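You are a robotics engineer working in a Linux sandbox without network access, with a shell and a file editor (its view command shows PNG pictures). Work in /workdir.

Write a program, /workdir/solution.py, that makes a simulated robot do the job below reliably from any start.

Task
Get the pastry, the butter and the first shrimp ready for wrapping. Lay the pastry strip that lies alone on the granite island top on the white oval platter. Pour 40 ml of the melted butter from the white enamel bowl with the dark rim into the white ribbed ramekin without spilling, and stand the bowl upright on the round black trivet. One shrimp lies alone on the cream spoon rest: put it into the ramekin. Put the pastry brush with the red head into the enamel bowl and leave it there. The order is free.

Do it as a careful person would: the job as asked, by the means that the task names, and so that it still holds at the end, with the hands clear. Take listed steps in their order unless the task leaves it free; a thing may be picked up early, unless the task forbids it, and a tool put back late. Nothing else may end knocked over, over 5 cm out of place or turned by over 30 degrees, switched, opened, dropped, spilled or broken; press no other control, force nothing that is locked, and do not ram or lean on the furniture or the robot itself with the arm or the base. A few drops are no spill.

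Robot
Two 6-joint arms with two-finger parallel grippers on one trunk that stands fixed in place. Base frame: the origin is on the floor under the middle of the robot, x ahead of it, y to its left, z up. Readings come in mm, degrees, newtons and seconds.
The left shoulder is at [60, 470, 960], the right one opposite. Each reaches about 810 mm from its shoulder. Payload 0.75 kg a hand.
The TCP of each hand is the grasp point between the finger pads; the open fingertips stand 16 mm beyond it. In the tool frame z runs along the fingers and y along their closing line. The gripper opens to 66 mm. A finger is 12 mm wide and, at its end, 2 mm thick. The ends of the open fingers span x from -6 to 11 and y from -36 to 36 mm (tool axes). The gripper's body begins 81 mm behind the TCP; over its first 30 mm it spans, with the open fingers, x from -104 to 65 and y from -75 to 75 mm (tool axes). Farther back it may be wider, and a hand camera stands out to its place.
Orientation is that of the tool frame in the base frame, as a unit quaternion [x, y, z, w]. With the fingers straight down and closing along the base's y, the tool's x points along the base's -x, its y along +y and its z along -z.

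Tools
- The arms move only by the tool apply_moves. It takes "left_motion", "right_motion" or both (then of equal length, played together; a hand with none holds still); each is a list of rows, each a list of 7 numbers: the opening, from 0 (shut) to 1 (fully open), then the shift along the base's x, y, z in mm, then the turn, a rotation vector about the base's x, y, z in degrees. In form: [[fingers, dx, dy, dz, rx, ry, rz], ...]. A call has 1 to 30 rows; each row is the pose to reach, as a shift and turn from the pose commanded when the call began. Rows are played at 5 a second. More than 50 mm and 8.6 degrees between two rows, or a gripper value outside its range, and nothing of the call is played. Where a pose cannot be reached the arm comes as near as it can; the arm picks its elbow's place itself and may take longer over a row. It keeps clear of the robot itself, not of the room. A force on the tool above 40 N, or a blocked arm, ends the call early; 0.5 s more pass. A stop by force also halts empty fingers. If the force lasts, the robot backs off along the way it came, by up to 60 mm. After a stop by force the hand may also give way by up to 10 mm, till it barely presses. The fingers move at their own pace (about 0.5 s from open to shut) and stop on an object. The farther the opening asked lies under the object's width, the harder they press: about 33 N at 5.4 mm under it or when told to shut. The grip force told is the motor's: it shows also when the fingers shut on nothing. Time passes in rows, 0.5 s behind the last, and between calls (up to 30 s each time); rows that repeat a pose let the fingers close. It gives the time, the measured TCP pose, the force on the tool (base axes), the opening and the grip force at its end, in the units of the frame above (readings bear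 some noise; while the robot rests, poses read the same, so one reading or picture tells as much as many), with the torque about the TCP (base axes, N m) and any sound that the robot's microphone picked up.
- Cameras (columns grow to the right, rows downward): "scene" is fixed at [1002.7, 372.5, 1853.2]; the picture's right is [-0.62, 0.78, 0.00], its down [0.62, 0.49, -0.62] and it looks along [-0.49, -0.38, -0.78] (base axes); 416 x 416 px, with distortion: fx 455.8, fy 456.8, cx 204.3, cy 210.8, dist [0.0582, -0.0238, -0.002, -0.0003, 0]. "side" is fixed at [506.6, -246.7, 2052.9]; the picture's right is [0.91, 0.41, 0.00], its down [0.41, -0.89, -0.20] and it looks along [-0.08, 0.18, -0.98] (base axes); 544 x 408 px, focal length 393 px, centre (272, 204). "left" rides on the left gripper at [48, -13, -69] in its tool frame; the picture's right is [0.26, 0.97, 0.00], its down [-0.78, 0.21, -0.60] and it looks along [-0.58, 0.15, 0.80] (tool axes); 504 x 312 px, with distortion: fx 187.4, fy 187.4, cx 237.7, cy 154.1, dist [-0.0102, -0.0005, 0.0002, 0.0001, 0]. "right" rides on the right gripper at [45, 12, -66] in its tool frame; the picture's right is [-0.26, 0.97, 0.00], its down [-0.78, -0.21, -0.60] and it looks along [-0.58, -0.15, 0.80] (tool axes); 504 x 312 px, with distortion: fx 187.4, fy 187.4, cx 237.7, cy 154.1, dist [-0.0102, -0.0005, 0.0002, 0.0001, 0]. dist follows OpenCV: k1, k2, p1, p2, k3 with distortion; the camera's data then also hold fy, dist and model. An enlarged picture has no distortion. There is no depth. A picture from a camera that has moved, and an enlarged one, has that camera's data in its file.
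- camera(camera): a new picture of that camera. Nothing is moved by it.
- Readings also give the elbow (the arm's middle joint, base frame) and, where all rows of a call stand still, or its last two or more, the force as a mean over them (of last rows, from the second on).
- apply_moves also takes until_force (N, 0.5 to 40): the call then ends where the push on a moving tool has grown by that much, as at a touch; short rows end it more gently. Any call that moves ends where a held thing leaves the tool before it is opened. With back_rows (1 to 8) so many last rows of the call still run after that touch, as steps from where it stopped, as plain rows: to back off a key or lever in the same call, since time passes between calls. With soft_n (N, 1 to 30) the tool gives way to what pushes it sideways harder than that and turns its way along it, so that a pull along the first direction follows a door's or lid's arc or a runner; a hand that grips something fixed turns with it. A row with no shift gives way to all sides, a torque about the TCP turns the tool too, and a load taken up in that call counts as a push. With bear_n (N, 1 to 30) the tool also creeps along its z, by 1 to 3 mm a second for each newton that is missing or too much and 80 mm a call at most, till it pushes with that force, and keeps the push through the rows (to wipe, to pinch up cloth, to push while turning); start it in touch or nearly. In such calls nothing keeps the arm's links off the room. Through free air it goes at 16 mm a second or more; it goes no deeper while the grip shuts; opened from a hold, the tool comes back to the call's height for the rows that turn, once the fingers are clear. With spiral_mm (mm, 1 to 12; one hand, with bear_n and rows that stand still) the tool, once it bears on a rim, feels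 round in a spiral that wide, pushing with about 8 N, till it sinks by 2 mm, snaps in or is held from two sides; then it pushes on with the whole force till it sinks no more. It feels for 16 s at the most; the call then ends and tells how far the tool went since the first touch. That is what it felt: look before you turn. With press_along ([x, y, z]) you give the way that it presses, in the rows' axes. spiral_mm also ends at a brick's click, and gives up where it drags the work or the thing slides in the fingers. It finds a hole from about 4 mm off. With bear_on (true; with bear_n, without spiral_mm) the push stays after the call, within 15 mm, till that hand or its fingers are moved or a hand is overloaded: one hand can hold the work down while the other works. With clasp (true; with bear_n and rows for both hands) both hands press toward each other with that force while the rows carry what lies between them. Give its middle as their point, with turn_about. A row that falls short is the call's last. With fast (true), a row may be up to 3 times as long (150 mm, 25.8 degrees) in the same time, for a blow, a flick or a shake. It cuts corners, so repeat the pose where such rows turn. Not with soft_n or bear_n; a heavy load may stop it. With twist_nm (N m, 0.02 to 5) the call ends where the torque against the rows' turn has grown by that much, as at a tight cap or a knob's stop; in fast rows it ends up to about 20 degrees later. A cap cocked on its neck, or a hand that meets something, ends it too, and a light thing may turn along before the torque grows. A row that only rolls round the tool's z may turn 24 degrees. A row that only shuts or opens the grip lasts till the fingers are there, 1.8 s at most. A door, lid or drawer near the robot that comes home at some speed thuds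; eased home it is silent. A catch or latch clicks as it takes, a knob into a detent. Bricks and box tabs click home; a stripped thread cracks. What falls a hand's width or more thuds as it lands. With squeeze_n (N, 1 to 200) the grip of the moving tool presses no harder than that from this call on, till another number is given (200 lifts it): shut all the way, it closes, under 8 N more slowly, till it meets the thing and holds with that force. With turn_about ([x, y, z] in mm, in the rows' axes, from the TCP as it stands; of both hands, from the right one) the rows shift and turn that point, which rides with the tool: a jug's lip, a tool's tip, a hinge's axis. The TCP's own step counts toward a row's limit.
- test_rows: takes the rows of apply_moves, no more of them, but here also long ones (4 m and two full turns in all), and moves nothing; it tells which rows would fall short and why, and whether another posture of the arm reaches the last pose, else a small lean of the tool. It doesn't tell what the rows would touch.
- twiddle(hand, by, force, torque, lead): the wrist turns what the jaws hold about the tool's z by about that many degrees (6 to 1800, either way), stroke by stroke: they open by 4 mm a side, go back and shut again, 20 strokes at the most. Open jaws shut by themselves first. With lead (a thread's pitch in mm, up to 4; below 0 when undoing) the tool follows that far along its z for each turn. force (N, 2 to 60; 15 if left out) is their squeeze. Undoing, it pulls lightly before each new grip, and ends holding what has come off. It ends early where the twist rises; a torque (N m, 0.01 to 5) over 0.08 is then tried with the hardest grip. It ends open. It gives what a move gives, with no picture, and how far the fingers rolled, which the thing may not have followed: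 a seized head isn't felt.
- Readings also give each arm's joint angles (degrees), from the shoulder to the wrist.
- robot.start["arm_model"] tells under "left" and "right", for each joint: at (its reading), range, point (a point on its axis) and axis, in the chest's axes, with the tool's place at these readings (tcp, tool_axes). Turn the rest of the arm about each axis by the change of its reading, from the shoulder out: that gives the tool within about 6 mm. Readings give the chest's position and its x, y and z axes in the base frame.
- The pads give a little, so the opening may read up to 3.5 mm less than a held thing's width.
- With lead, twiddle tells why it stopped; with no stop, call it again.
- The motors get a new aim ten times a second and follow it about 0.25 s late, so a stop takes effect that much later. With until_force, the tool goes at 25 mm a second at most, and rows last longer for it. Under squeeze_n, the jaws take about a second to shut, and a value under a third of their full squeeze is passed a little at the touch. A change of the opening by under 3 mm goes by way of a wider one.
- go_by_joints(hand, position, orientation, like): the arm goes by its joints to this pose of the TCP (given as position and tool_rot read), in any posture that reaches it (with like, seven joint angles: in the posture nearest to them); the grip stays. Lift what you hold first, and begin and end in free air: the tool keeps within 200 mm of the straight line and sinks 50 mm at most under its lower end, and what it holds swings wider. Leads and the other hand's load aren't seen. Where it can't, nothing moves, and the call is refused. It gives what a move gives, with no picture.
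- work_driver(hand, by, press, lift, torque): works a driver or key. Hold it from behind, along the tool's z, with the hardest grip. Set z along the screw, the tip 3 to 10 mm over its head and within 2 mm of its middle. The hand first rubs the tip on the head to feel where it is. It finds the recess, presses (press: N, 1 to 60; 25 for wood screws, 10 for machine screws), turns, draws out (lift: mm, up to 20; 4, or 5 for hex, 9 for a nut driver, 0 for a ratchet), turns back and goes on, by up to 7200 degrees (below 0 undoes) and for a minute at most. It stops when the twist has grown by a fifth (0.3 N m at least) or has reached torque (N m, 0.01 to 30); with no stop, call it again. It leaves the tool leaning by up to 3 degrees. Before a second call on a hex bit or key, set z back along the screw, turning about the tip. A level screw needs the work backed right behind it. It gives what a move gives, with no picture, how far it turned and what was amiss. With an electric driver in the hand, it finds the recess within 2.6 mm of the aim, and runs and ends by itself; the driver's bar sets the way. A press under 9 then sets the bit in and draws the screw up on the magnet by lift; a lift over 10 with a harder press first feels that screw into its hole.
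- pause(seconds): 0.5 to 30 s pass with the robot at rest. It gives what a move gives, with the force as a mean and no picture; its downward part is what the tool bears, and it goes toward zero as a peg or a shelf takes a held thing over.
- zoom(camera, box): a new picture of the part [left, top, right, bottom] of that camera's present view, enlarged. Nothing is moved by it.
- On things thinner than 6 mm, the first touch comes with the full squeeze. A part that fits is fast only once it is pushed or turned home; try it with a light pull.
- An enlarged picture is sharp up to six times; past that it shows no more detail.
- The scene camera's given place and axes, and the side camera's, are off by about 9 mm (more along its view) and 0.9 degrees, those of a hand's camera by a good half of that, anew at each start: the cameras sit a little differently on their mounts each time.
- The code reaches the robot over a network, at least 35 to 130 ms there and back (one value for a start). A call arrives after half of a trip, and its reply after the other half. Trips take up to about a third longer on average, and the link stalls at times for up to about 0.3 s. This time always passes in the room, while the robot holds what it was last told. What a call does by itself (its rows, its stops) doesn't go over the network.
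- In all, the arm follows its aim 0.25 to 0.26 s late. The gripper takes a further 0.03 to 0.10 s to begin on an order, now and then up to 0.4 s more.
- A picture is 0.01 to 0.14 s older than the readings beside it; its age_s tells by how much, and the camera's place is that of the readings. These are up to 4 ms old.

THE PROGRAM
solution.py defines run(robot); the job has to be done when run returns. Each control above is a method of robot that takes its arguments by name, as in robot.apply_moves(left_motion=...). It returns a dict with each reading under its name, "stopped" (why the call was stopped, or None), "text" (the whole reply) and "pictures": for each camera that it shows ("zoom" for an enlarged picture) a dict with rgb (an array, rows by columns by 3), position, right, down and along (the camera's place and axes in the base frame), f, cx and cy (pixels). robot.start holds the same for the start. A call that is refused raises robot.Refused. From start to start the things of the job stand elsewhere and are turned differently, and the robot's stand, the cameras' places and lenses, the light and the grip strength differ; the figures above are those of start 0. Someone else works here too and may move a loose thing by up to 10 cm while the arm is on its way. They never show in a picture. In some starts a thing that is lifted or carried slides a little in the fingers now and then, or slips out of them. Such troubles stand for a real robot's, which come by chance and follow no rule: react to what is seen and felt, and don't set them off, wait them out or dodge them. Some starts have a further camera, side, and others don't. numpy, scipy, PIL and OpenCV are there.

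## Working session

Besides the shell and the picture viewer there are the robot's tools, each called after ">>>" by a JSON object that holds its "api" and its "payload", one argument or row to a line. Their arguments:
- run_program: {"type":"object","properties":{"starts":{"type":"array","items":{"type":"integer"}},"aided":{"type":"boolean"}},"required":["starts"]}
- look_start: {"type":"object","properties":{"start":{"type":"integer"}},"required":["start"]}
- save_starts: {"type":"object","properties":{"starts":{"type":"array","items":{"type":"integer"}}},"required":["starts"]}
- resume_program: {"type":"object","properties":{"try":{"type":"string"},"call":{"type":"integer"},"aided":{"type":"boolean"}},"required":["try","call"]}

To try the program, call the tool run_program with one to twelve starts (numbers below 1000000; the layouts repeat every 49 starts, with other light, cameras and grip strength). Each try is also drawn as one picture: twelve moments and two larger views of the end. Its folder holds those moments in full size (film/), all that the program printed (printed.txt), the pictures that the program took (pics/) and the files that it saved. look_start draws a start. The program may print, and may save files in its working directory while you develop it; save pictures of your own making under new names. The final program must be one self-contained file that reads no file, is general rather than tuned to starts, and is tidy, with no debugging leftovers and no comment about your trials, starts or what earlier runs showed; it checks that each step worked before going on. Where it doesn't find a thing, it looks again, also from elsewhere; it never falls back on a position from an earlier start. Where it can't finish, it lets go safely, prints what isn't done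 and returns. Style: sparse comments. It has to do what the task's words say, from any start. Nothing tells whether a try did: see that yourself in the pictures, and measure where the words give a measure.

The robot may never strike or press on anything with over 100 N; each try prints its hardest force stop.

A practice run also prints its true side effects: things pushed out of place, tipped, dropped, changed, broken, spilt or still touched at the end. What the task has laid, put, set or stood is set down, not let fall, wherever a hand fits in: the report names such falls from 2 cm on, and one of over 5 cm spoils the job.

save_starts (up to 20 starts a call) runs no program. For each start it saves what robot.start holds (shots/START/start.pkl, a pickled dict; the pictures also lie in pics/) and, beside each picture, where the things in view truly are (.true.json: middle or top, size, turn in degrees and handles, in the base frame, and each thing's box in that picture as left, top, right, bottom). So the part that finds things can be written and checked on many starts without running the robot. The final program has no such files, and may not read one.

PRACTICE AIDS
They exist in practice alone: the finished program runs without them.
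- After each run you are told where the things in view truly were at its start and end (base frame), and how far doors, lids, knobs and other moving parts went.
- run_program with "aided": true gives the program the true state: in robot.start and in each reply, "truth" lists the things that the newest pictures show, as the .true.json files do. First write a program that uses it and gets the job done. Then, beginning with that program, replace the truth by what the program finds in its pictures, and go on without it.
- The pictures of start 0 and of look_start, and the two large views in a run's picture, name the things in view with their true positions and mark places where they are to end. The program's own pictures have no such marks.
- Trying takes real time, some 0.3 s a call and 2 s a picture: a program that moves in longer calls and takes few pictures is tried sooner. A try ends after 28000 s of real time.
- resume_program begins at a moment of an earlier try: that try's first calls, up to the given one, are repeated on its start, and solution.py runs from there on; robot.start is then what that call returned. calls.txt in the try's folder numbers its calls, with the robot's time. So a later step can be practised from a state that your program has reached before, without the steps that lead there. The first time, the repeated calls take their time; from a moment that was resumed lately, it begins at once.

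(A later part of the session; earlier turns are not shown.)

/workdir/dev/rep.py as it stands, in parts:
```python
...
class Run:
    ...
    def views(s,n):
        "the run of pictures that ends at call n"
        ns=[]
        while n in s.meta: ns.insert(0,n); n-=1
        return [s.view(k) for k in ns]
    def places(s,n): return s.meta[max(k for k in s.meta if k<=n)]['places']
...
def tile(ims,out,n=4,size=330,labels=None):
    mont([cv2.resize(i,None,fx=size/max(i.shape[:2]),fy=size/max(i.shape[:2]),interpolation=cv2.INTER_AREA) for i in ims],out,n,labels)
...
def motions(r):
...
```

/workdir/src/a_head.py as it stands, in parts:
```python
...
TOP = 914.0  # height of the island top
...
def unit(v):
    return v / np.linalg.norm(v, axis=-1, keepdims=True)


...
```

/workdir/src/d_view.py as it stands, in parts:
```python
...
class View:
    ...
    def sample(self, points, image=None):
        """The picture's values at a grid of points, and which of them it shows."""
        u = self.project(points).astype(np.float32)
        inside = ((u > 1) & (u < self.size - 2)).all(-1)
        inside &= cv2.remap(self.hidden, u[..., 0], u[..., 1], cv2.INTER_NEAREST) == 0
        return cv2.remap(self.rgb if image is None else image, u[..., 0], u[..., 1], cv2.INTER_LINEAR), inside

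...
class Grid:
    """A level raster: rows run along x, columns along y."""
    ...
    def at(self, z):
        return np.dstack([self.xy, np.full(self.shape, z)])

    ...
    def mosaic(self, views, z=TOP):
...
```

>>> {"api": "run_program", "payload": {
  "starts": [1,2,4,7,9,13,14,16,19,21,25,30],
  "aided": true
}}

```text
start 1: the program ran to its end; ended at 311 s after 265 calls; force stops 0; side effects: none; picture: runs/014_start1/film.png
truly, at the start (base frame, mm): kataifi pastry strip middle [478.0, 101.0, 919.0]; serving platter middle [510.0, 250.0, 928.0], turned -90.0 degrees; white enamel bowl middle [490.0, -150.0, 953.0], turned -90.0 degrees; ramekin middle [500.0, 0.0, 937.0], turned -90.0 degrees; trivet middle [330.0, -29.0, 923.0], turned -96.0 degrees; peeled shrimp middle [584.0, 33.0, 932.0]; pastry brush middle [527.0, -294.0, 920.0], turned -165.0 degrees; cream spoon rest middle [624.0, 32.0, 941.0], turned -90.0 degrees; lemon middle [640.0, -660.0, 942.0], turned -60.0 degrees
truly, at the end (base frame, mm): kataifi pastry strip middle [512.0, 280.0, 927.0]; serving platter middle [508.0, 251.0, 928.0], turned -91.0 degrees; white enamel bowl middle [490.0, -150.0, 953.0], turned -90.0 degrees; ramekin middle [500.0, 0.0, 937.0], turned -90.0 degrees; trivet middle [330.0, -29.0, 923.0], turned -96.0 degrees; peeled shrimp middle [584.0, 33.0, 932.0]; pastry brush middle [527.0, -294.0, 920.0], turned -165.0 degrees; cream spoon rest middle [624.0, 32.0, 941.0], turned -90.0 degrees; black pot lid middle [855.0, 424.0, 1081.0], turned -66.0 degrees; black pot middle [855.0, 424.0, 983.0], turned -55.0 degrees
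w 9 (8.2, 0.9, np.float64(16.7)) z 997.0 open 40.1 end ([500.0, 265.0, 926.0], None)
w 5 (4.8, 0.7, np.float64(22.6)) z 1011.0 open 39.8 end ([531.0, 256.0, 927.0], None)
w 7 (7.2, 0.3, np.float64(22.9)) z 1012.0 open 40.1 end ([512.0, 280.0, 927.0], None)
t 310.9 calls 265 fails [] ml None

start 2: the program ran to its end; ended at 294 s after 261 calls; force stops 0; side effects: none; picture: runs/014_start2/film.png
truly, at the start (base frame, mm): kataifi pastry strip middle [478.0, 51.0, 919.0]; serving platter middle [510.0, 200.0, 928.0], turned -90.0 degrees; white enamel bowl middle [521.0, -212.0, 953.0], turned -2.0 degrees; ramekin middle [500.0, -50.0, 937.0], turned -90.0 degrees; trivet middle [342.0, -155.0, 923.0], turned 163.0 degrees; peeled shrimp middle [584.0, -17.0, 932.0]; pastry brush middle [505.0, -445.0, 920.0], turned 39.0 degrees; cream spoon rest middle [624.0, -18.0, 941.0], turned -90.0 degrees
truly, at the end (base frame, mm): kataifi pastry strip middle [523.0, 236.0, 933.0]; serving platter middle [510.0, 200.0, 928.0], turned -90.0 degrees; white enamel bowl middle [521.0, -212.0, 953.0], turned -2.0 degrees; ramekin middle [500.0, -50.0, 937.0], turned -90.0 degrees; trivet middle [342.0, -155.0, 923.0], turned 163.0 degrees; peeled shrimp middle [584.0, -17.0, 932.0]; pastry brush middle [505.0, -445.0, 920.0], turned 39.0 degrees; cream spoon rest middle [624.0, -18.0, 941.0], turned -90.0 degrees; black pot lid middle [855.0, 374.0, 1081.0], turned -66.0 degrees; black pot middle [855.0, 374.0, 983.0], turned -55.0 degrees
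w 9 (8.3, 0.3, np.float64(15.5)) NOT HELD ([413.0, 63.0, 919.0], None)
w 5 (5.1, 0.9, np.float64(15.3)) z 1005.0 open 40.0 end ([491.0, 216.0, 929.0], None)
w 7 (7.0, 0.5, np.float64(21.9)) z 1000.0 open 40.0 end ([523.0, 236.0, 933.0], None)
t 293.3 calls 261 fails [] ml None

start 4: the program crashed; ended at 155 s after 102 calls; force stops 0; side effects: kataifi strip is still touched; picture: runs/014_start4/film.png
truly, at the start (base frame, mm): kataifi pastry strip middle [478.0, 1.0, 919.0]; serving platter middle [510.0, 150.0, 928.0], turned -90.0 degrees; white enamel bowl middle [490.0, -250.0, 953.0], turned -90.0 degrees; ramekin middle [500.0, -100.0, 937.0], turned -90.0 degrees; trivet middle [335.0, -256.0, 923.0], turned 77.0 degrees; peeled shrimp middle [584.0, -67.0, 932.0]; pastry brush middle [402.0, -455.0, 920.0], turned -175.0 degrees; cream spoon rest middle [624.0, -68.0, 941.0], turned -90.0 degrees
truly, at the end (base frame, mm): kataifi pastry strip middle [296.0, 551.0, 1069.0]; serving platter middle [510.0, 150.0, 928.0], turned -90.0 degrees; white enamel bowl middle [490.0, -250.0, 953.0], turned -90.0 degrees; ramekin middle [500.0, -100.0, 937.0], turned -90.0 degrees; trivet middle [335.0, -256.0, 923.0], turned 77.0 degrees; peeled shrimp middle [584.0, -67.0, 932.0]; pastry brush middle [402.0, -455.0, 920.0], turned -175.0 degrees; cream spoon rest middle [624.0, -68.0, 941.0], turned -90.0 degrees
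 "solution.py", line 1977, in _run5
    s.lay_pastry(); AVOID.append(s.taken_at['strip'][:3, 3] * 0 + arm.tool[:3, 3]); w = arm.width; arm.lift(50); b = _z(s)
    ~~~~~~~~~~~~^^
  File "solution.py", line 1904, in g
    try: r = f(*a, **k)
             ~^^^^^^^^^
  File "solution.py", line 1657, in lay_pastry
    arm.glide(above(arm.hand, plan.pose, 15))
    ~~~~~~~~~^^^^^^^^^^^^^^^^^^^^^^^^^^^^^^^^
  File "solution.py", line 1025, in glide
    self.trace(blend(self.tool, T, np.arange(1, count + 1) / count))
    ~~~~~~~~~~^^^^^^^^^^^^^^^^^^^^^^^^^^^^^^^^^^^^^^^^^^^^^^^^^^^^^^
  File "solution.py", line 1019, in trace
    self.follow(part)
    ~~~~~~~~~~~^^^^^^
  File "solution.py", line 1002, in follow
    self.send(aims)
    ~~~~~~~~~^^^^^^
  File "solution.py", line 996, in send
    self.rig.play({self: aims}, squeeze_n=self.squeeze)
    ~~~~~~~~~~~~~^^^^^^^^^^^^^^^^^^^^^^^^^^^^^^^^^^^^^^
  File "solution.py", line 845, in play
    self.act("apply_moves", {arm: q[-1] for arm, q in rows.items()},
    ~~~~~~~~^^^^^^^^^^^^^^^^^^^^^^^^^^^^^^^^^^^^^^^^^^^^^^^^^^^^^^^^
             **{arm.hand + "_motion": arm.motion(q) for arm, q in rows.items()}, **options)
             ^^^^^^^^^^^^^^^^^^^^^^^^^^^^^^^^^^^^^^^^^^^^^^^^^^^^^^^^^^^^^^^^^^^^^^^^^^^^^^
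  File "solution.py", line 834, in act
    raise Failed(reason)
<run_path>.Failed: the strip has slipped

During handling of the above exception, another exception occurred:

Traceback (most recent call last):
  File "solution.py", line 1947, in run
    try: _run(Recorder(robot))
         ~~~~^^^^^^^^^^^^^^^^^
  File "solution.py", line 1857, in run
    Job(robot).run()
    ~~~~~~~~~~~~~~^^
  File "solution.py", line 1980, in _run5
    print('w', SHUT[0], 'failed', e); s.let_go(); s.recover()
                                                  ~~~~~~~~~^^
  File "solution.py", line 1904, in g
    try: r = f(*a, **k)
             ~^^^^^^^^^
  File "solution.py", line 1802, in recover
    arm.park()
    ~~~~~~~~^^
  File "solution.py", line 1077, in park
    self.follow(self.route(PARK * MIRROR[self.hand]))
    ~~~~~~~~~~~^^^^^^^^^^^^^^^^^^^^^^^^^^^^^^^^^^^^^^
  File "solution.py", line 1006, in follow
    raise Failed("the arm has not followed its aim")
<run_path>.Failed: the arm has not followed its aim

start 7: the program ran to its end; ended at 284 s after 260 calls; force stops 0; side effects: none; picture: runs/014_start7/film.png
truly, at the start (base frame, mm): kataifi pastry strip middle [528.0, 51.0, 919.0]; serving platter middle [560.0, 200.0, 928.0], turned -90.0 degrees; white enamel bowl middle [540.0, -200.0, 953.0], turned -90.0 degrees; ramekin middle [550.0, -50.0, 937.0], turned -90.0 degrees; trivet middle [375.0, -122.0, 923.0], turned -90.0 degrees; peeled shrimp middle [634.0, -17.0, 932.0]; pastry brush middle [588.0, -397.0, 920.0], turned -86.0 degrees
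truly, at the end (base frame, mm): kataifi pastry strip middle [549.0, 193.0, 926.0]; serving platter middle [559.0, 200.0, 928.0], turned -91.0 degrees; white enamel bowl middle [540.0, -200.0, 953.0], turned -90.0 degrees; ramekin middle [550.0, -50.0, 937.0], turned -90.0 degrees; trivet middle [375.0, -122.0, 923.0], turned -90.0 degrees; peeled shrimp middle [634.0, -17.0, 932.0]; pastry brush middle [588.0, -397.0, 920.0], turned -86.0 degrees; cream spoon rest middle [674.0, -18.0, 941.0], turned -90.0 degrees; black pot lid middle [905.0, 374.0, 1081.0], turned -66.0 degrees; black pot middle [905.0, 374.0, 983.0], turned -55.0 degrees
w 7 (7.0, 0.9, np.float64(17.6)) NOT HELD ([443.0, 63.0, 919.0], None)
w 5 (5.2, 0.5, np.float64(17.7)) z 1008.0 open 40.3 end ([563.0, 207.0, 926.0], None)
w 3 (3.7, 3.2, np.float64(23.8)) z 1022.0 open 39.6 end ([549.0, 193.0, 926.0], None)
t 284.1 calls 260 fails [] ml None

start 9: the program ran to its end; ended at 300 s after 287 calls; force stops 0; side effects: none; picture: runs/014_start9/film.png
truly, at the start (base frame, mm): kataifi pastry strip middle [478.0, 101.0, 919.0]; serving platter middle [510.0, 250.0, 928.0], turned -90.0 degrees; white enamel bowl middle [490.0, -150.0, 953.0], turned -90.0 degrees; ramekin middle [500.0, 0.0, 937.0], turned -90.0 degrees; trivet middle [328.0, -110.0, 923.0], turned -87.0 degrees; peeled shrimp middle [584.0, 33.0, 932.0]; pastry brush middle [512.0, -385.0, 920.0], turned 141.0 degrees; cream spoon rest middle [624.0, 32.0, 941.0], turned -90.0 degrees
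truly, at the end (base frame, mm): kataifi pastry strip middle [490.0, 280.0, 928.0]; serving platter middle [510.0, 250.0, 928.0], turned -90.0 degrees; white enamel bowl middle [490.0, -150.0, 953.0], turned -90.0 degrees; ramekin middle [500.0, 0.0, 937.0], turned -90.0 degrees; trivet middle [328.0, -110.0, 923.0], turned -87.0 degrees; peeled shrimp middle [584.0, 33.0, 932.0]; pastry brush middle [512.0, -385.0, 920.0], turned 141.0 degrees; cream spoon rest middle [624.0, 32.0, 941.0], turned -90.0 degrees; black pot lid middle [855.0, 424.0, 1081.0], turned -66.0 degrees; black pot middle [855.0, 424.0, 983.0], turned -55.0 degrees
w 5 (5.1, 0.8, np.float64(16.2)) z 1007.0 open 40.0 end ([516.0, 233.0, 929.0], None)
w 3 (4.2, 7.9, np.float64(24.7)) z 1047.0 open 40.1 end ([510.0, 215.0, 928.0], None)
w 9 (8.2, 0.3, np.float64(22.6)) z 1005.0 open 40.1 end ([490.0, 280.0, 928.0], None)
t 300.1 calls 287 fails [] ml None

start 13: the program ran to its end; ended at 284 s after 265 calls; force stops 0; side effects: none; picture: runs/014_start13/film.png
truly, at the start (base frame, mm): kataifi pastry strip middle [478.0, 51.0, 919.0]; serving platter middle [510.0, 200.0, 928.0], turned -90.0 degrees; white enamel bowl middle [557.0, -206.0, 953.0], turned 2.0 degrees; ramekin middle [500.0, -50.0, 937.0], turned -90.0 degrees; trivet middle [356.0, -162.0, 923.0], turned 37.0 degrees; peeled shrimp middle [584.0, -17.0, 932.0]; pastry brush middle [556.0, -385.0, 920.0], turned -177.0 degrees; cream spoon rest middle [624.0, -18.0, 941.0], turned -90.0 degrees
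truly, at the end (base frame, mm): kataifi pastry strip middle [500.0, 205.0, 926.0]; serving platter middle [510.0, 200.0, 928.0], turned -90.0 degrees; white enamel bowl middle [557.0, -206.0, 953.0], turned 2.0 degrees; ramekin middle [500.0, -50.0, 937.0], turned -90.0 degrees; trivet middle [356.0, -162.0, 923.0], turned 37.0 degrees; peeled shrimp middle [584.0, -17.0, 932.0]; pastry brush middle [556.0, -385.0, 920.0], turned -177.0 degrees; cream spoon rest middle [624.0, -18.0, 941.0], turned -90.0 degrees; black pot lid middle [855.0, 374.0, 1081.0], turned -66.0 degrees; black pot middle [855.0, 374.0, 983.0], turned -55.0 degrees
w 9 (9.1, 0.4, np.float64(13.7)) NOT HELD ([436.0, 61.0, 919.0], None)
w 7 (7.2, 1.1, np.float64(12.8)) z 999.0 open 40.3 end ([498.0, 219.0, 926.0], None)
w 3 (3.4, 2.4, np.float64(23.1)) z 1011.0 open 40.7 end ([500.0, 205.0, 926.0], None)
t 284.2 calls 265 fails [] ml None

start 14: the program ran to its end; ended at 298 s after 269 calls; force stops 0; side effects: none; picture: runs/014_start14/film.png
truly, at the start (base frame, mm): kataifi pastry strip middle [528.0, 1.0, 919.0]; serving platter middle [560.0, 150.0, 928.0], turned -90.0 degrees; white enamel bowl middle [633.0, -257.0, 953.0], turned -179.0 degrees; ramekin middle [550.0, -100.0, 937.0], turned -90.0 degrees; trivet middle [375.0, -172.0, 923.0], turned -90.0 degrees; peeled shrimp middle [634.0, -67.0, 932.0]; pastry brush middle [520.0, -506.0, 920.0], turned 44.0 degrees
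truly, at the end (base frame, mm): kataifi pastry strip middle [603.0, 158.0, 930.0]; serving platter middle [560.0, 151.0, 928.0], turned -90.0 degrees; white enamel bowl middle [633.0, -257.0, 953.0], turned -179.0 degrees; ramekin middle [550.0, -100.0, 937.0], turned -90.0 degrees; trivet middle [375.0, -172.0, 923.0], turned -90.0 degrees; peeled shrimp middle [634.0, -67.0, 932.0]; pastry brush middle [520.0, -506.0, 920.0], turned 44.0 degrees; cream spoon rest middle [674.0, -68.0, 941.0], turned -90.0 degrees; black pot lid middle [905.0, 324.0, 1081.0], turned -66.0 degrees; black pot middle [905.0, 324.0, 983.0], turned -55.0 degrees
w 7 (6.2, 0.3, np.float64(16.7)) z 991.0 open 40.2 end ([575.0, 200.0, 929.0], None)
w 3 (3.6, 3.7, np.float64(19.5)) z 1033.0 open 40.4 end ([565.0, 164.0, 929.0], None)
w 9 (8.2, 0.3, np.float64(25.5)) NOT HELD ([603.0, 157.0, 931.0], None)
t 297.5 calls 269 fails [] ml None

start 16: the program ran to its end; ended at 317 s after 279 calls; force stops 0; side effects: none; picture: runs/014_start16/film.png
truly, at the start (base frame, mm): kataifi pastry strip middle [528.0, 1.0, 919.0]; serving platter middle [560.0, 150.0, 928.0], turned -90.0 degrees; white enamel bowl middle [562.0, -268.0, 953.0], turned -164.0 degrees; ramekin middle [550.0, -100.0, 937.0], turned -90.0 degrees; trivet middle [383.0, -154.0, 923.0], turned 97.0 degrees; peeled shrimp middle [634.0, -67.0, 932.0]; pastry brush middle [590.0, -426.0, 920.0], turned -174.0 degrees
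truly, at the end (base frame, mm): kataifi pastry strip middle [530.0, 188.0, 927.0]; serving platter middle [560.0, 150.0, 928.0], turned -90.0 degrees; white enamel bowl middle [562.0, -268.0, 953.0], turned -164.0 degrees; ramekin middle [550.0, -100.0, 937.0], turned -90.0 degrees; trivet middle [383.0, -154.0, 923.0], turned 97.0 degrees; peeled shrimp middle [634.0, -67.0, 932.0]; pastry brush middle [590.0, -426.0, 920.0], turned -174.0 degrees; cream spoon rest middle [674.0, -68.0, 941.0], turned -90.0 degrees; black pot lid middle [905.0, 324.0, 1081.0], turned -66.0 degrees; black pot middle [905.0, 324.0, 983.0], turned -55.0 degrees
w 7 (6.2, 0.9, np.float64(18.6)) z 1000.0 open 40.0 end ([553.0, 177.0, 926.0], None)
w 3 (3.4, 3.5, np.float64(27.3)) z 1008.0 open 40.3 end ([531.0, 142.0, 927.0], None)
w 9 (8.8, 0.5, np.float64(25.2)) z 1010.0 open 39.6 end ([530.0, 188.0, 927.0], None)
t 316.9 calls 279 fails [] ml None

start 19: the program ran to its end; ended at 261 s after 265 calls; force stops 0; side effects: none; picture: runs/014_start19/film.png
truly, at the start (base frame, mm): kataifi pastry strip middle [478.0, 101.0, 919.0]; serving platter middle [510.0, 250.0, 928.0], turned -90.0 degrees; white enamel bowl middle [490.0, -150.0, 953.0], turned -90.0 degrees; ramekin middle [500.0, 0.0, 937.0], turned -90.0 degrees; trivet middle [325.0, -72.0, 923.0], turned -90.0 degrees; peeled shrimp middle [584.0, 33.0, 932.0]; pastry brush middle [466.0, -420.0, 920.0], turned 48.0 degrees; cream spoon rest middle [624.0, 32.0, 941.0], turned -90.0 degrees
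truly, at the end (base frame, mm): kataifi pastry strip middle [508.0, 268.0, 933.0]; serving platter middle [510.0, 250.0, 928.0], turned -90.0 degrees; white enamel bowl middle [490.0, -150.0, 953.0], turned -90.0 degrees; ramekin middle [500.0, 0.0, 937.0], turned -90.0 degrees; trivet middle [325.0, -72.0, 923.0], turned -90.0 degrees; peeled shrimp middle [584.0, 33.0, 932.0]; pastry brush middle [466.0, -420.0, 920.0], turned 48.0 degrees; cream spoon rest middle [624.0, 32.0, 941.0], turned -90.0 degrees; black pot middle [855.0, 424.0, 983.0], turned -55.0 degrees
w 3 (3.0, 3.1, np.float64(15.9)) z 1013.0 open 39.8 end ([494.0, 258.0, 929.0], None)
w 9 (8.3, 0.8, np.float64(26.2)) NOT HELD ([505.0, 233.0, 927.0], None)
w 7 (6.7, 1.2, np.float64(26.2)) z 1009.0 open 39.6 end ([508.0, 268.0, 933.0], None)
t 260.7 calls 265 fails [] ml None

start 21: the program ran to its end; ended at 332 s after 269 calls; force stops 0; side effects: none; picture: runs/014_start21/film.png
truly, at the start (base frame, mm): kataifi pastry strip middle [528.0, 101.0, 919.0]; serving platter middle [560.0, 250.0, 928.0], turned -90.0 degrees; white enamel bowl middle [540.0, -150.0, 953.0], turned -90.0 degrees; ramekin middle [550.0, 0.0, 937.0], turned -90.0 degrees; trivet middle [382.0, -53.0, 923.0], turned 1.0 degrees; peeled shrimp middle [634.0, 33.0, 932.0]; pastry brush middle [564.0, -362.0, 920.0], turned 59.0 degrees
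truly, at the end (base frame, mm): kataifi pastry strip middle [550.0, 256.0, 926.0]; serving platter middle [560.0, 250.0, 928.0], turned -90.0 degrees; white enamel bowl middle [540.0, -150.0, 953.0], turned -90.0 degrees; ramekin middle [550.0, 0.0, 937.0], turned -90.0 degrees; trivet middle [382.0, -53.0, 923.0], turned 1.0 degrees; peeled shrimp middle [634.0, 33.0, 932.0]; pastry brush middle [564.0, -362.0, 920.0], turned 59.0 degrees; cream spoon rest middle [674.0, 32.0, 941.0], turned -90.0 degrees; black pot middle [905.0, 424.0, 983.0], turned -55.0 degrees
w 7 (6.2, 0.5, np.float64(16.9)) z 987.0 open 40.0 end ([400.0, 110.0, 919.0], None)
w 9 (8.2, 0.4, np.float64(16.1)) z 994.0 open 40.0 end ([550.0, 264.0, 926.0], None)
w 5 (5.2, 1.0, np.float64(26.4)) z 1007.0 open 40.2 end ([550.0, 256.0, 926.0], None)
t 331.1 calls 269 fails [] ml None

start 25: the program ran to its end; ended at 343 s after 295 calls; force stops 0; side effects: none; picture: runs/014_start25/film.png
truly, at the start (base frame, mm): kataifi pastry strip middle [578.0, 51.0, 919.0]; serving platter middle [610.0, 200.0, 928.0], turned -90.0 degrees; white enamel bowl middle [638.0, -202.0, 953.0], turned 1.0 degrees; ramekin middle [600.0, -50.0, 937.0], turned -90.0 degrees; trivet middle [440.0, -277.0, 923.0], turned -77.0 degrees; peeled shrimp middle [684.0, -17.0, 932.0]; pastry brush middle [660.0, -344.0, 920.0], turned 0.0 degrees
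truly, at the end (base frame, mm): kataifi pastry strip middle [621.0, 237.0, 929.0]; serving platter middle [611.0, 199.0, 928.0], turned -90.0 degrees; white enamel bowl middle [638.0, -202.0, 953.0], turned 1.0 degrees; ramekin middle [600.0, -50.0, 937.0], turned -90.0 degrees; trivet middle [440.0, -277.0, 923.0], turned -77.0 degrees; peeled shrimp middle [684.0, -17.0, 932.0]; pastry brush middle [660.0, -344.0, 920.0], turned 0.0 degrees; cream spoon rest middle [724.0, -19.0, 941.0], turned -90.0 degrees; black pot lid middle [955.0, 374.0, 1081.0], turned -66.0 degrees; black pot middle [955.0, 374.0, 983.0], turned -55.0 degrees
w 5 (5.3, 0.7, np.float64(17.7)) z 993.0 open 40.3 end ([616.0, 238.0, 930.0], None)
w 9 (9.8, 0.1, np.float64(23.3)) z 998.0 open 40.3 end ([614.0, 226.0, 930.0], None)
w 7 (6.5, 1.0, np.float64(20.3)) z 1028.0 open 40.3 end ([621.0, 237.0, 929.0], None)
t 342.5 calls 295 fails [] ml None

start 30: the program ran to its end; ended at 340 s after 311 calls; force stops 0; side effects: none; picture: runs/014_start30/film.png
truly, at the start (base frame, mm): kataifi pastry strip middle [478.0, 1.0, 919.0]; serving platter middle [510.0, 150.0, 928.0], turned -90.0 degrees; white enamel bowl middle [552.0, -304.0, 953.0], turned -112.0 degrees; ramekin middle [500.0, -100.0, 937.0], turned -90.0 degrees; trivet middle [334.0, -143.0, 923.0], turned -6.0 degrees; peeled shrimp middle [584.0, -67.0, 932.0]; pastry brush middle [472.0, -522.0, 920.0], turned 138.0 degrees; cream spoon rest middle [624.0, -68.0, 941.0], turned -90.0 degrees
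truly, at the end (base frame, mm): kataifi pastry strip middle [507.0, 160.0, 927.0]; serving platter middle [510.0, 150.0, 928.0], turned -90.0 degrees; white enamel bowl middle [552.0, -304.0, 953.0], turned -112.0 degrees; ramekin middle [500.0, -100.0, 937.0], turned -90.0 degrees; trivet middle [334.0, -143.0, 923.0], turned -6.0 degrees; peeled shrimp middle [584.0, -67.0, 932.0]; pastry brush middle [472.0, -522.0, 920.0], turned 138.0 degrees; cream spoon rest middle [624.0, -68.0, 941.0], turned -90.0 degrees; black pot lid middle [855.0, 324.0, 1081.0], turned -66.0 degrees; black pot middle [855.0, 324.0, 983.0], turned -55.0 degrees
w 7 (7.0, 0.3, np.float64(19.6)) z 996.0 open 39.8 end ([438.0, 84.0, 934.0], None)
w 3 (3.1, 3.2, np.float64(24.8)) z 1015.0 open 39.8 end ([490.0, 155.0, 927.0], None)
w 5 (4.7, 1.5, np.float64(24.3)) z 1036.0 open 39.5 end ([507.0, 160.0, 927.0], None)
t 339.6 calls 311 fails [] ml None
```

```bash
cd /workdir/dev; cut -c1-260 ../runs/014_start4/dev.txt | tail -22; cat > /tmp/q.py <<'EOF'
exec(open('/workdir/dev/rep.py').read())
r=Run('014_start4')
for m in motions(r):
    if m['n']>82: print(m['n'],m['hand'],len(m['aims']),'f',m['fingers'][-1].round(2),'aim',m['aims'][-1],'e',m['aims'][-1]-m['q'],m['rp']['t'],m['rp'][m['hand']+'_gripper_width'],m['rp'][m['hand']+'_grasp_force'],m['rp'][m['hand']+'_ft_force'],m['rp']['stopped'])
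print(r.calls[-1][0],r.calls[-1][2]['text'][:700])
EOF
python3 /tmp/q.py
```

```text
[ 57  81.4]  inspect(platter) -> <[509.1 149.3 914. ] x90 z0/0> (0.92, 1.00) TRUE [510.0, 150.0, 928.0] -90.0 0 
[ 57  81.4]  pastry_laid() -> False  
[ 57  81.4]  > take(strip Plan(-3.3 left <[386.2  12.2 935.5] x-10 z165/-10> | <[467.4  -2.4 918. ] x-10 z0/0>) 12.00)
[ 58  84.0]    set_fingers(left 48 200) -> None <[ 493.1  197.1 1068.3] x-152 z164/-69> w48.1 q[-29.  23.  58.  -8.  87. -58.] e[-0.1 -0.3  0.1 -0.  -0.4 -0.1] F[-5.9, 3.9, -0.2] 
[ 60  87.9]    point_camera(Plan(-0.4 right <[ 431.4 -136.3 1097.2] x145 z134/113> | None)) -> None  
[ 66  96.1]    stays(ramekin views:sc,ri,le,si) -> True (0.93, 1.00) shift 0.0 
[ 66  96.1]    stays(platter views:sc,ri,le,si) -> True (0.57, 0.60) shift 0.0 
[ 66  96.1]    strip_stays(views:sc,ri,le,si) -> True  
[ 72 100.6]    stays(ramekin views:sc,ri,le,si) -> True (0.94, 0.99) shift 0.0 
[ 72 100.6]    stays(platter views:sc,ri,le,si) -> True (0.57, 0.60) shift 0.0 
[ 72 100.6]    strip_stays(views:sc,ri,le,si) -> True  
[ 72 100.6]    approach(left <[386.2  12.2 935.5] x-10 z165/-10>) -> None err [-0.5 -0.6 -0.9] <[385.9  11.1 959.5] x-10 z163/-17> w48.1 q[-59.  34.  60.  15.  72. 128.] e[-0.1  0.  -1.2  0.1  0.4 -0. ] F[-11.1, 18.9, -4.6] 
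[ 85 114.0]    lower(left 923.49) -> 928.30 <[386.1   9.9 928.3] x-10 z165/-9> w48.3 q[-60.  38.  60.  15.  72. 128.] e[ 0.1 -1.3 -0.7 -0.1  0.5  0.5] F[13.8, -21.8, 4.5] 
[ 86 115.4]    set_fingers(left 3 200) -> None <[384.9  10.2 928.3] x-10 z165/-9> w3.2 q[-60.  38.  60.  15.  72. 128.] e[ 0.1 -1.1 -1.1  0.1  0.5  0.2] F[7.6, -15.1, 4.2] 
[ 86 115.4]  < take -> left  
[ 88 119.2]  > lay_pastry()
[ 95 137.8]    stays(platter views:sc,ri,le,si) -> True (0.95, 1.00) shift 0.0 
[ 98 145.9]    STOPPED stopped in row 10 (left hand): the held thing left the tool; the commanded pose is now the measured one {'left': ([-1.1, 1.9, -3.6], [28.5, 29.6, 0.0, 66.8, -0.3, 79.6, 117.7]), 'right': ([-1.7, -0.7, -1.4], [25.9, 24.0, 0.0, 60.8, 43.6,
[ 98 145.9]    FAILED in lay_pastry the strip has slipped
[ 98 145.9]  > recover()
[102 154.7]    FAILED in recover the arm has not followed its aim
[102 154.7]  END
83 left 2 f 0.73 aim [-59.48  38.21  59.21  14.8   72.72 128.07] e [ 0.02  0.21 -0.09  0.    0.02 -0.23] 112.2 47.6 0.0 [3.7, -5.1, 12.4] None
84 left 2 f 0.73 aim [-59.48  38.41  59.21  14.8   72.72 128.07] e [ 0.02  0.51 -0.39 -0.1   0.32 -0.13] 113.2 47.6 0.0 [5.8, -11.8, 16.7] None
85 left 1 f 0.73 aim [-59.48  36.42  59.21  14.8   72.72 128.07] e [ 0.12 -1.28 -0.69 -0.1   0.52  0.47] 114.0 48.3 1.1 [13.8, -21.8, 4.5] None
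86 left 3 f 0.05 aim [-59.48  36.42  59.21  14.8   72.72 128.07] e [ 0.12 -1.08 -1.09  0.1   0.52  0.17] 115.4 3.2 3.3 [7.6, -15.1, 4.2] None
87 left 16 f 0.05 aim [-59.48  19.74  59.21  14.8   72.72 128.07] e [ 0.02 -2.16 -1.19  0.2   0.42 -0.13] 119.2 3.2 3.4 [8.9, -15.5, 2.6] None
89 left 30 f 0.05 aim [-51.32  18.55  56.27   9.92  77.09  46.3 ] e [ 0.38 -0.35 -0.63 -0.18 -0.11 -0.1 ] 126.2 3.2 3.2 [-7.0, 7.9, -4.7] None
90 left 30 f 0.05 aim [-41.21  18.33  52.47   4.14  82.72 -56.87] e [ 0.19 -2.27 -0.83 -0.06  0.42 -0.27] 132.8 3.0 3.2 [1.3, -2.0, -5.8] None
91 left 22 f 0.05 aim [ -34.58   21.78   49.99    0.35   86.41 -124.47] e [ 0.12 -0.42 -0.41 -0.15  0.01 -0.37] 137.8 3.2 3.9 [-6.2, 4.1, -2.1] None
96 left 7 f 0.05 aim [ -34.58   24.45   50.79    0.29   85.67 -124.68] e [ 0.12 -0.15 -0.31  0.09 -0.03  0.02] 140.3 3.2 3.4 [-7.5, 5.5, -0.9] None
97 left 12 f 0.05 aim [ -30.97   25.59   61.39   -0.17   81.68 -120.71] e [ 0.13 -0.41  0.19 -0.27 -0.22  0.39] 143.3 3.0 3.3 [1.9, -1.2, 6.2] None
98 left 11 f 0.05 aim [ -27.96   29.48   66.86    0.38   79.43 -117.15] e [ 0.54 -0.12  0.06  0.08 -0.17  0.55] 145.9 3.0 2.8 [-1.1, 1.9, -3.6] stopped in row 10 (left hand): the held thing left the tool; the commanded pose is now the measured one
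99 left 10 f 0.05 aim [ -28.5    15.43   66.8     0.3    79.6  -117.7 ] e [ 0.1  -1.97  1.5   0.1  -0.4   0.1 ] 148.5 3.0 3.1 [3.5, -2.0, -7.2] None
100 right 4 f 1.0 aim [25.82 22.94 60.93 43.96 91.29 70.86] e [-0.08 -1.06  0.13  0.36 -0.41 -0.34] 149.9 66.0 0.0 [-1.8, -0.9, -2.1] None
101 left 17 f 0.05 aim [ 20.13 -15.96  90.04   0.3  100.11   0.3 ] e [-0.67 -3.66  5.64  2.   -4.49 -0.3 ] 153.9 3.0 3.0 [13.7, 3.7, 7.6] None
go_by_joints t: 154.7
left_position: [334.5, 568.1, 1158.5]
left_tool_rot: [-0.172, 0.985, -0.009, 0.031]
left_ft_force: [1.2, 2.4, -2.1]
left_moment: [-0.08, 0.44, -0.07]
left_gripper_width: 3.0
left_grasp_force: 3.5
left_joint angles: [-20.8, -12.3, 0.0, 84.4, 1.7, 104.6, -0.5]
left_elbow: [55.0, 468.3, 1266.0]
right_position: [433.8, -135.2, 1093.0]
right_tool_rot: [0.337, 0.865, 0.267, -0.259]
right_ft_force: [-0.8, -0.4, -1.0]
right_moment: [0.05, -0.07, -0.08]
right_gripper_width: 66.0
right_grasp_force: 0.1
right_joint angles: [25.9, 24.0, 0.0, 60.8, 43.6, 91.7, 71.2]
right_elbow: [219.1, -393.0, 1210.1]
chest position: [-0.2, -0.1, 960.1]
chest axes: [[1.0, 0.0, 0.0], [0.0, 1.0, 0.0], [0.0, 0.0, 
```

View /workdir/runs/014_start4/film.png

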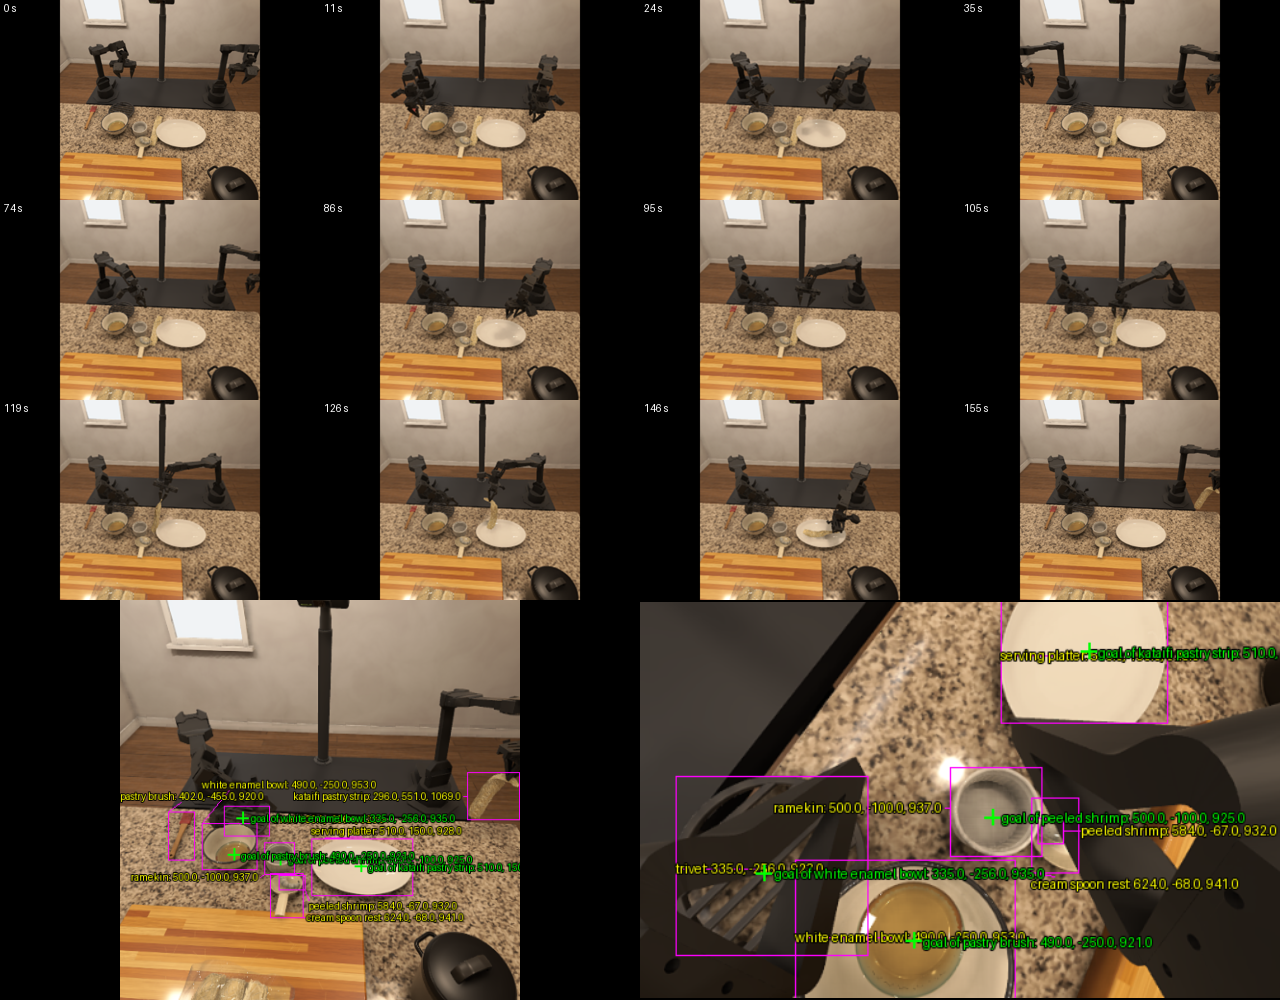

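```bash
cd /workdir/dev; cat > a26.py <<'EOF'
exec(open('/workdir/dev/rep.py').read())
import re
ims=[];lab=[]
for name in sys.argv[1:]:
    r=Run(name); txt=open(r.dir+'/dev.txt').read(); ws=re.findall(r'set_fingers\(\w+ (\d) 200',txt)
    for k,m in enumerate(list(re.finditer(r'\[ *(\d+) [^\]]*\] +inspect\(platter',txt))[1:]):
        n=int(m.group(1)); P=r.places(n).get('platter')
        V=r.views(n); G=Grid(P[:2,3]-[125,175],P[:2,3]+[125,175],1); v=max(V,key=lambda v:v.sample(G.at(TOP+10))[1].mean()+0.2*unit(v.eye-P[:3,3])[2])
        ims.append(G.mosaic([v],TOP+10)[0][:,:,::-1].copy()); lab.append(f'{name[9:]} #{k} w{ws[k] if k<len(ws) else ""}')
tile(ims,'/tmp/a.png',6,270,lab)
EOF
python3 a26.py 014_start{1,2,7,9,13,14,16,19,21,25,30}
```

```text
(no output)
```

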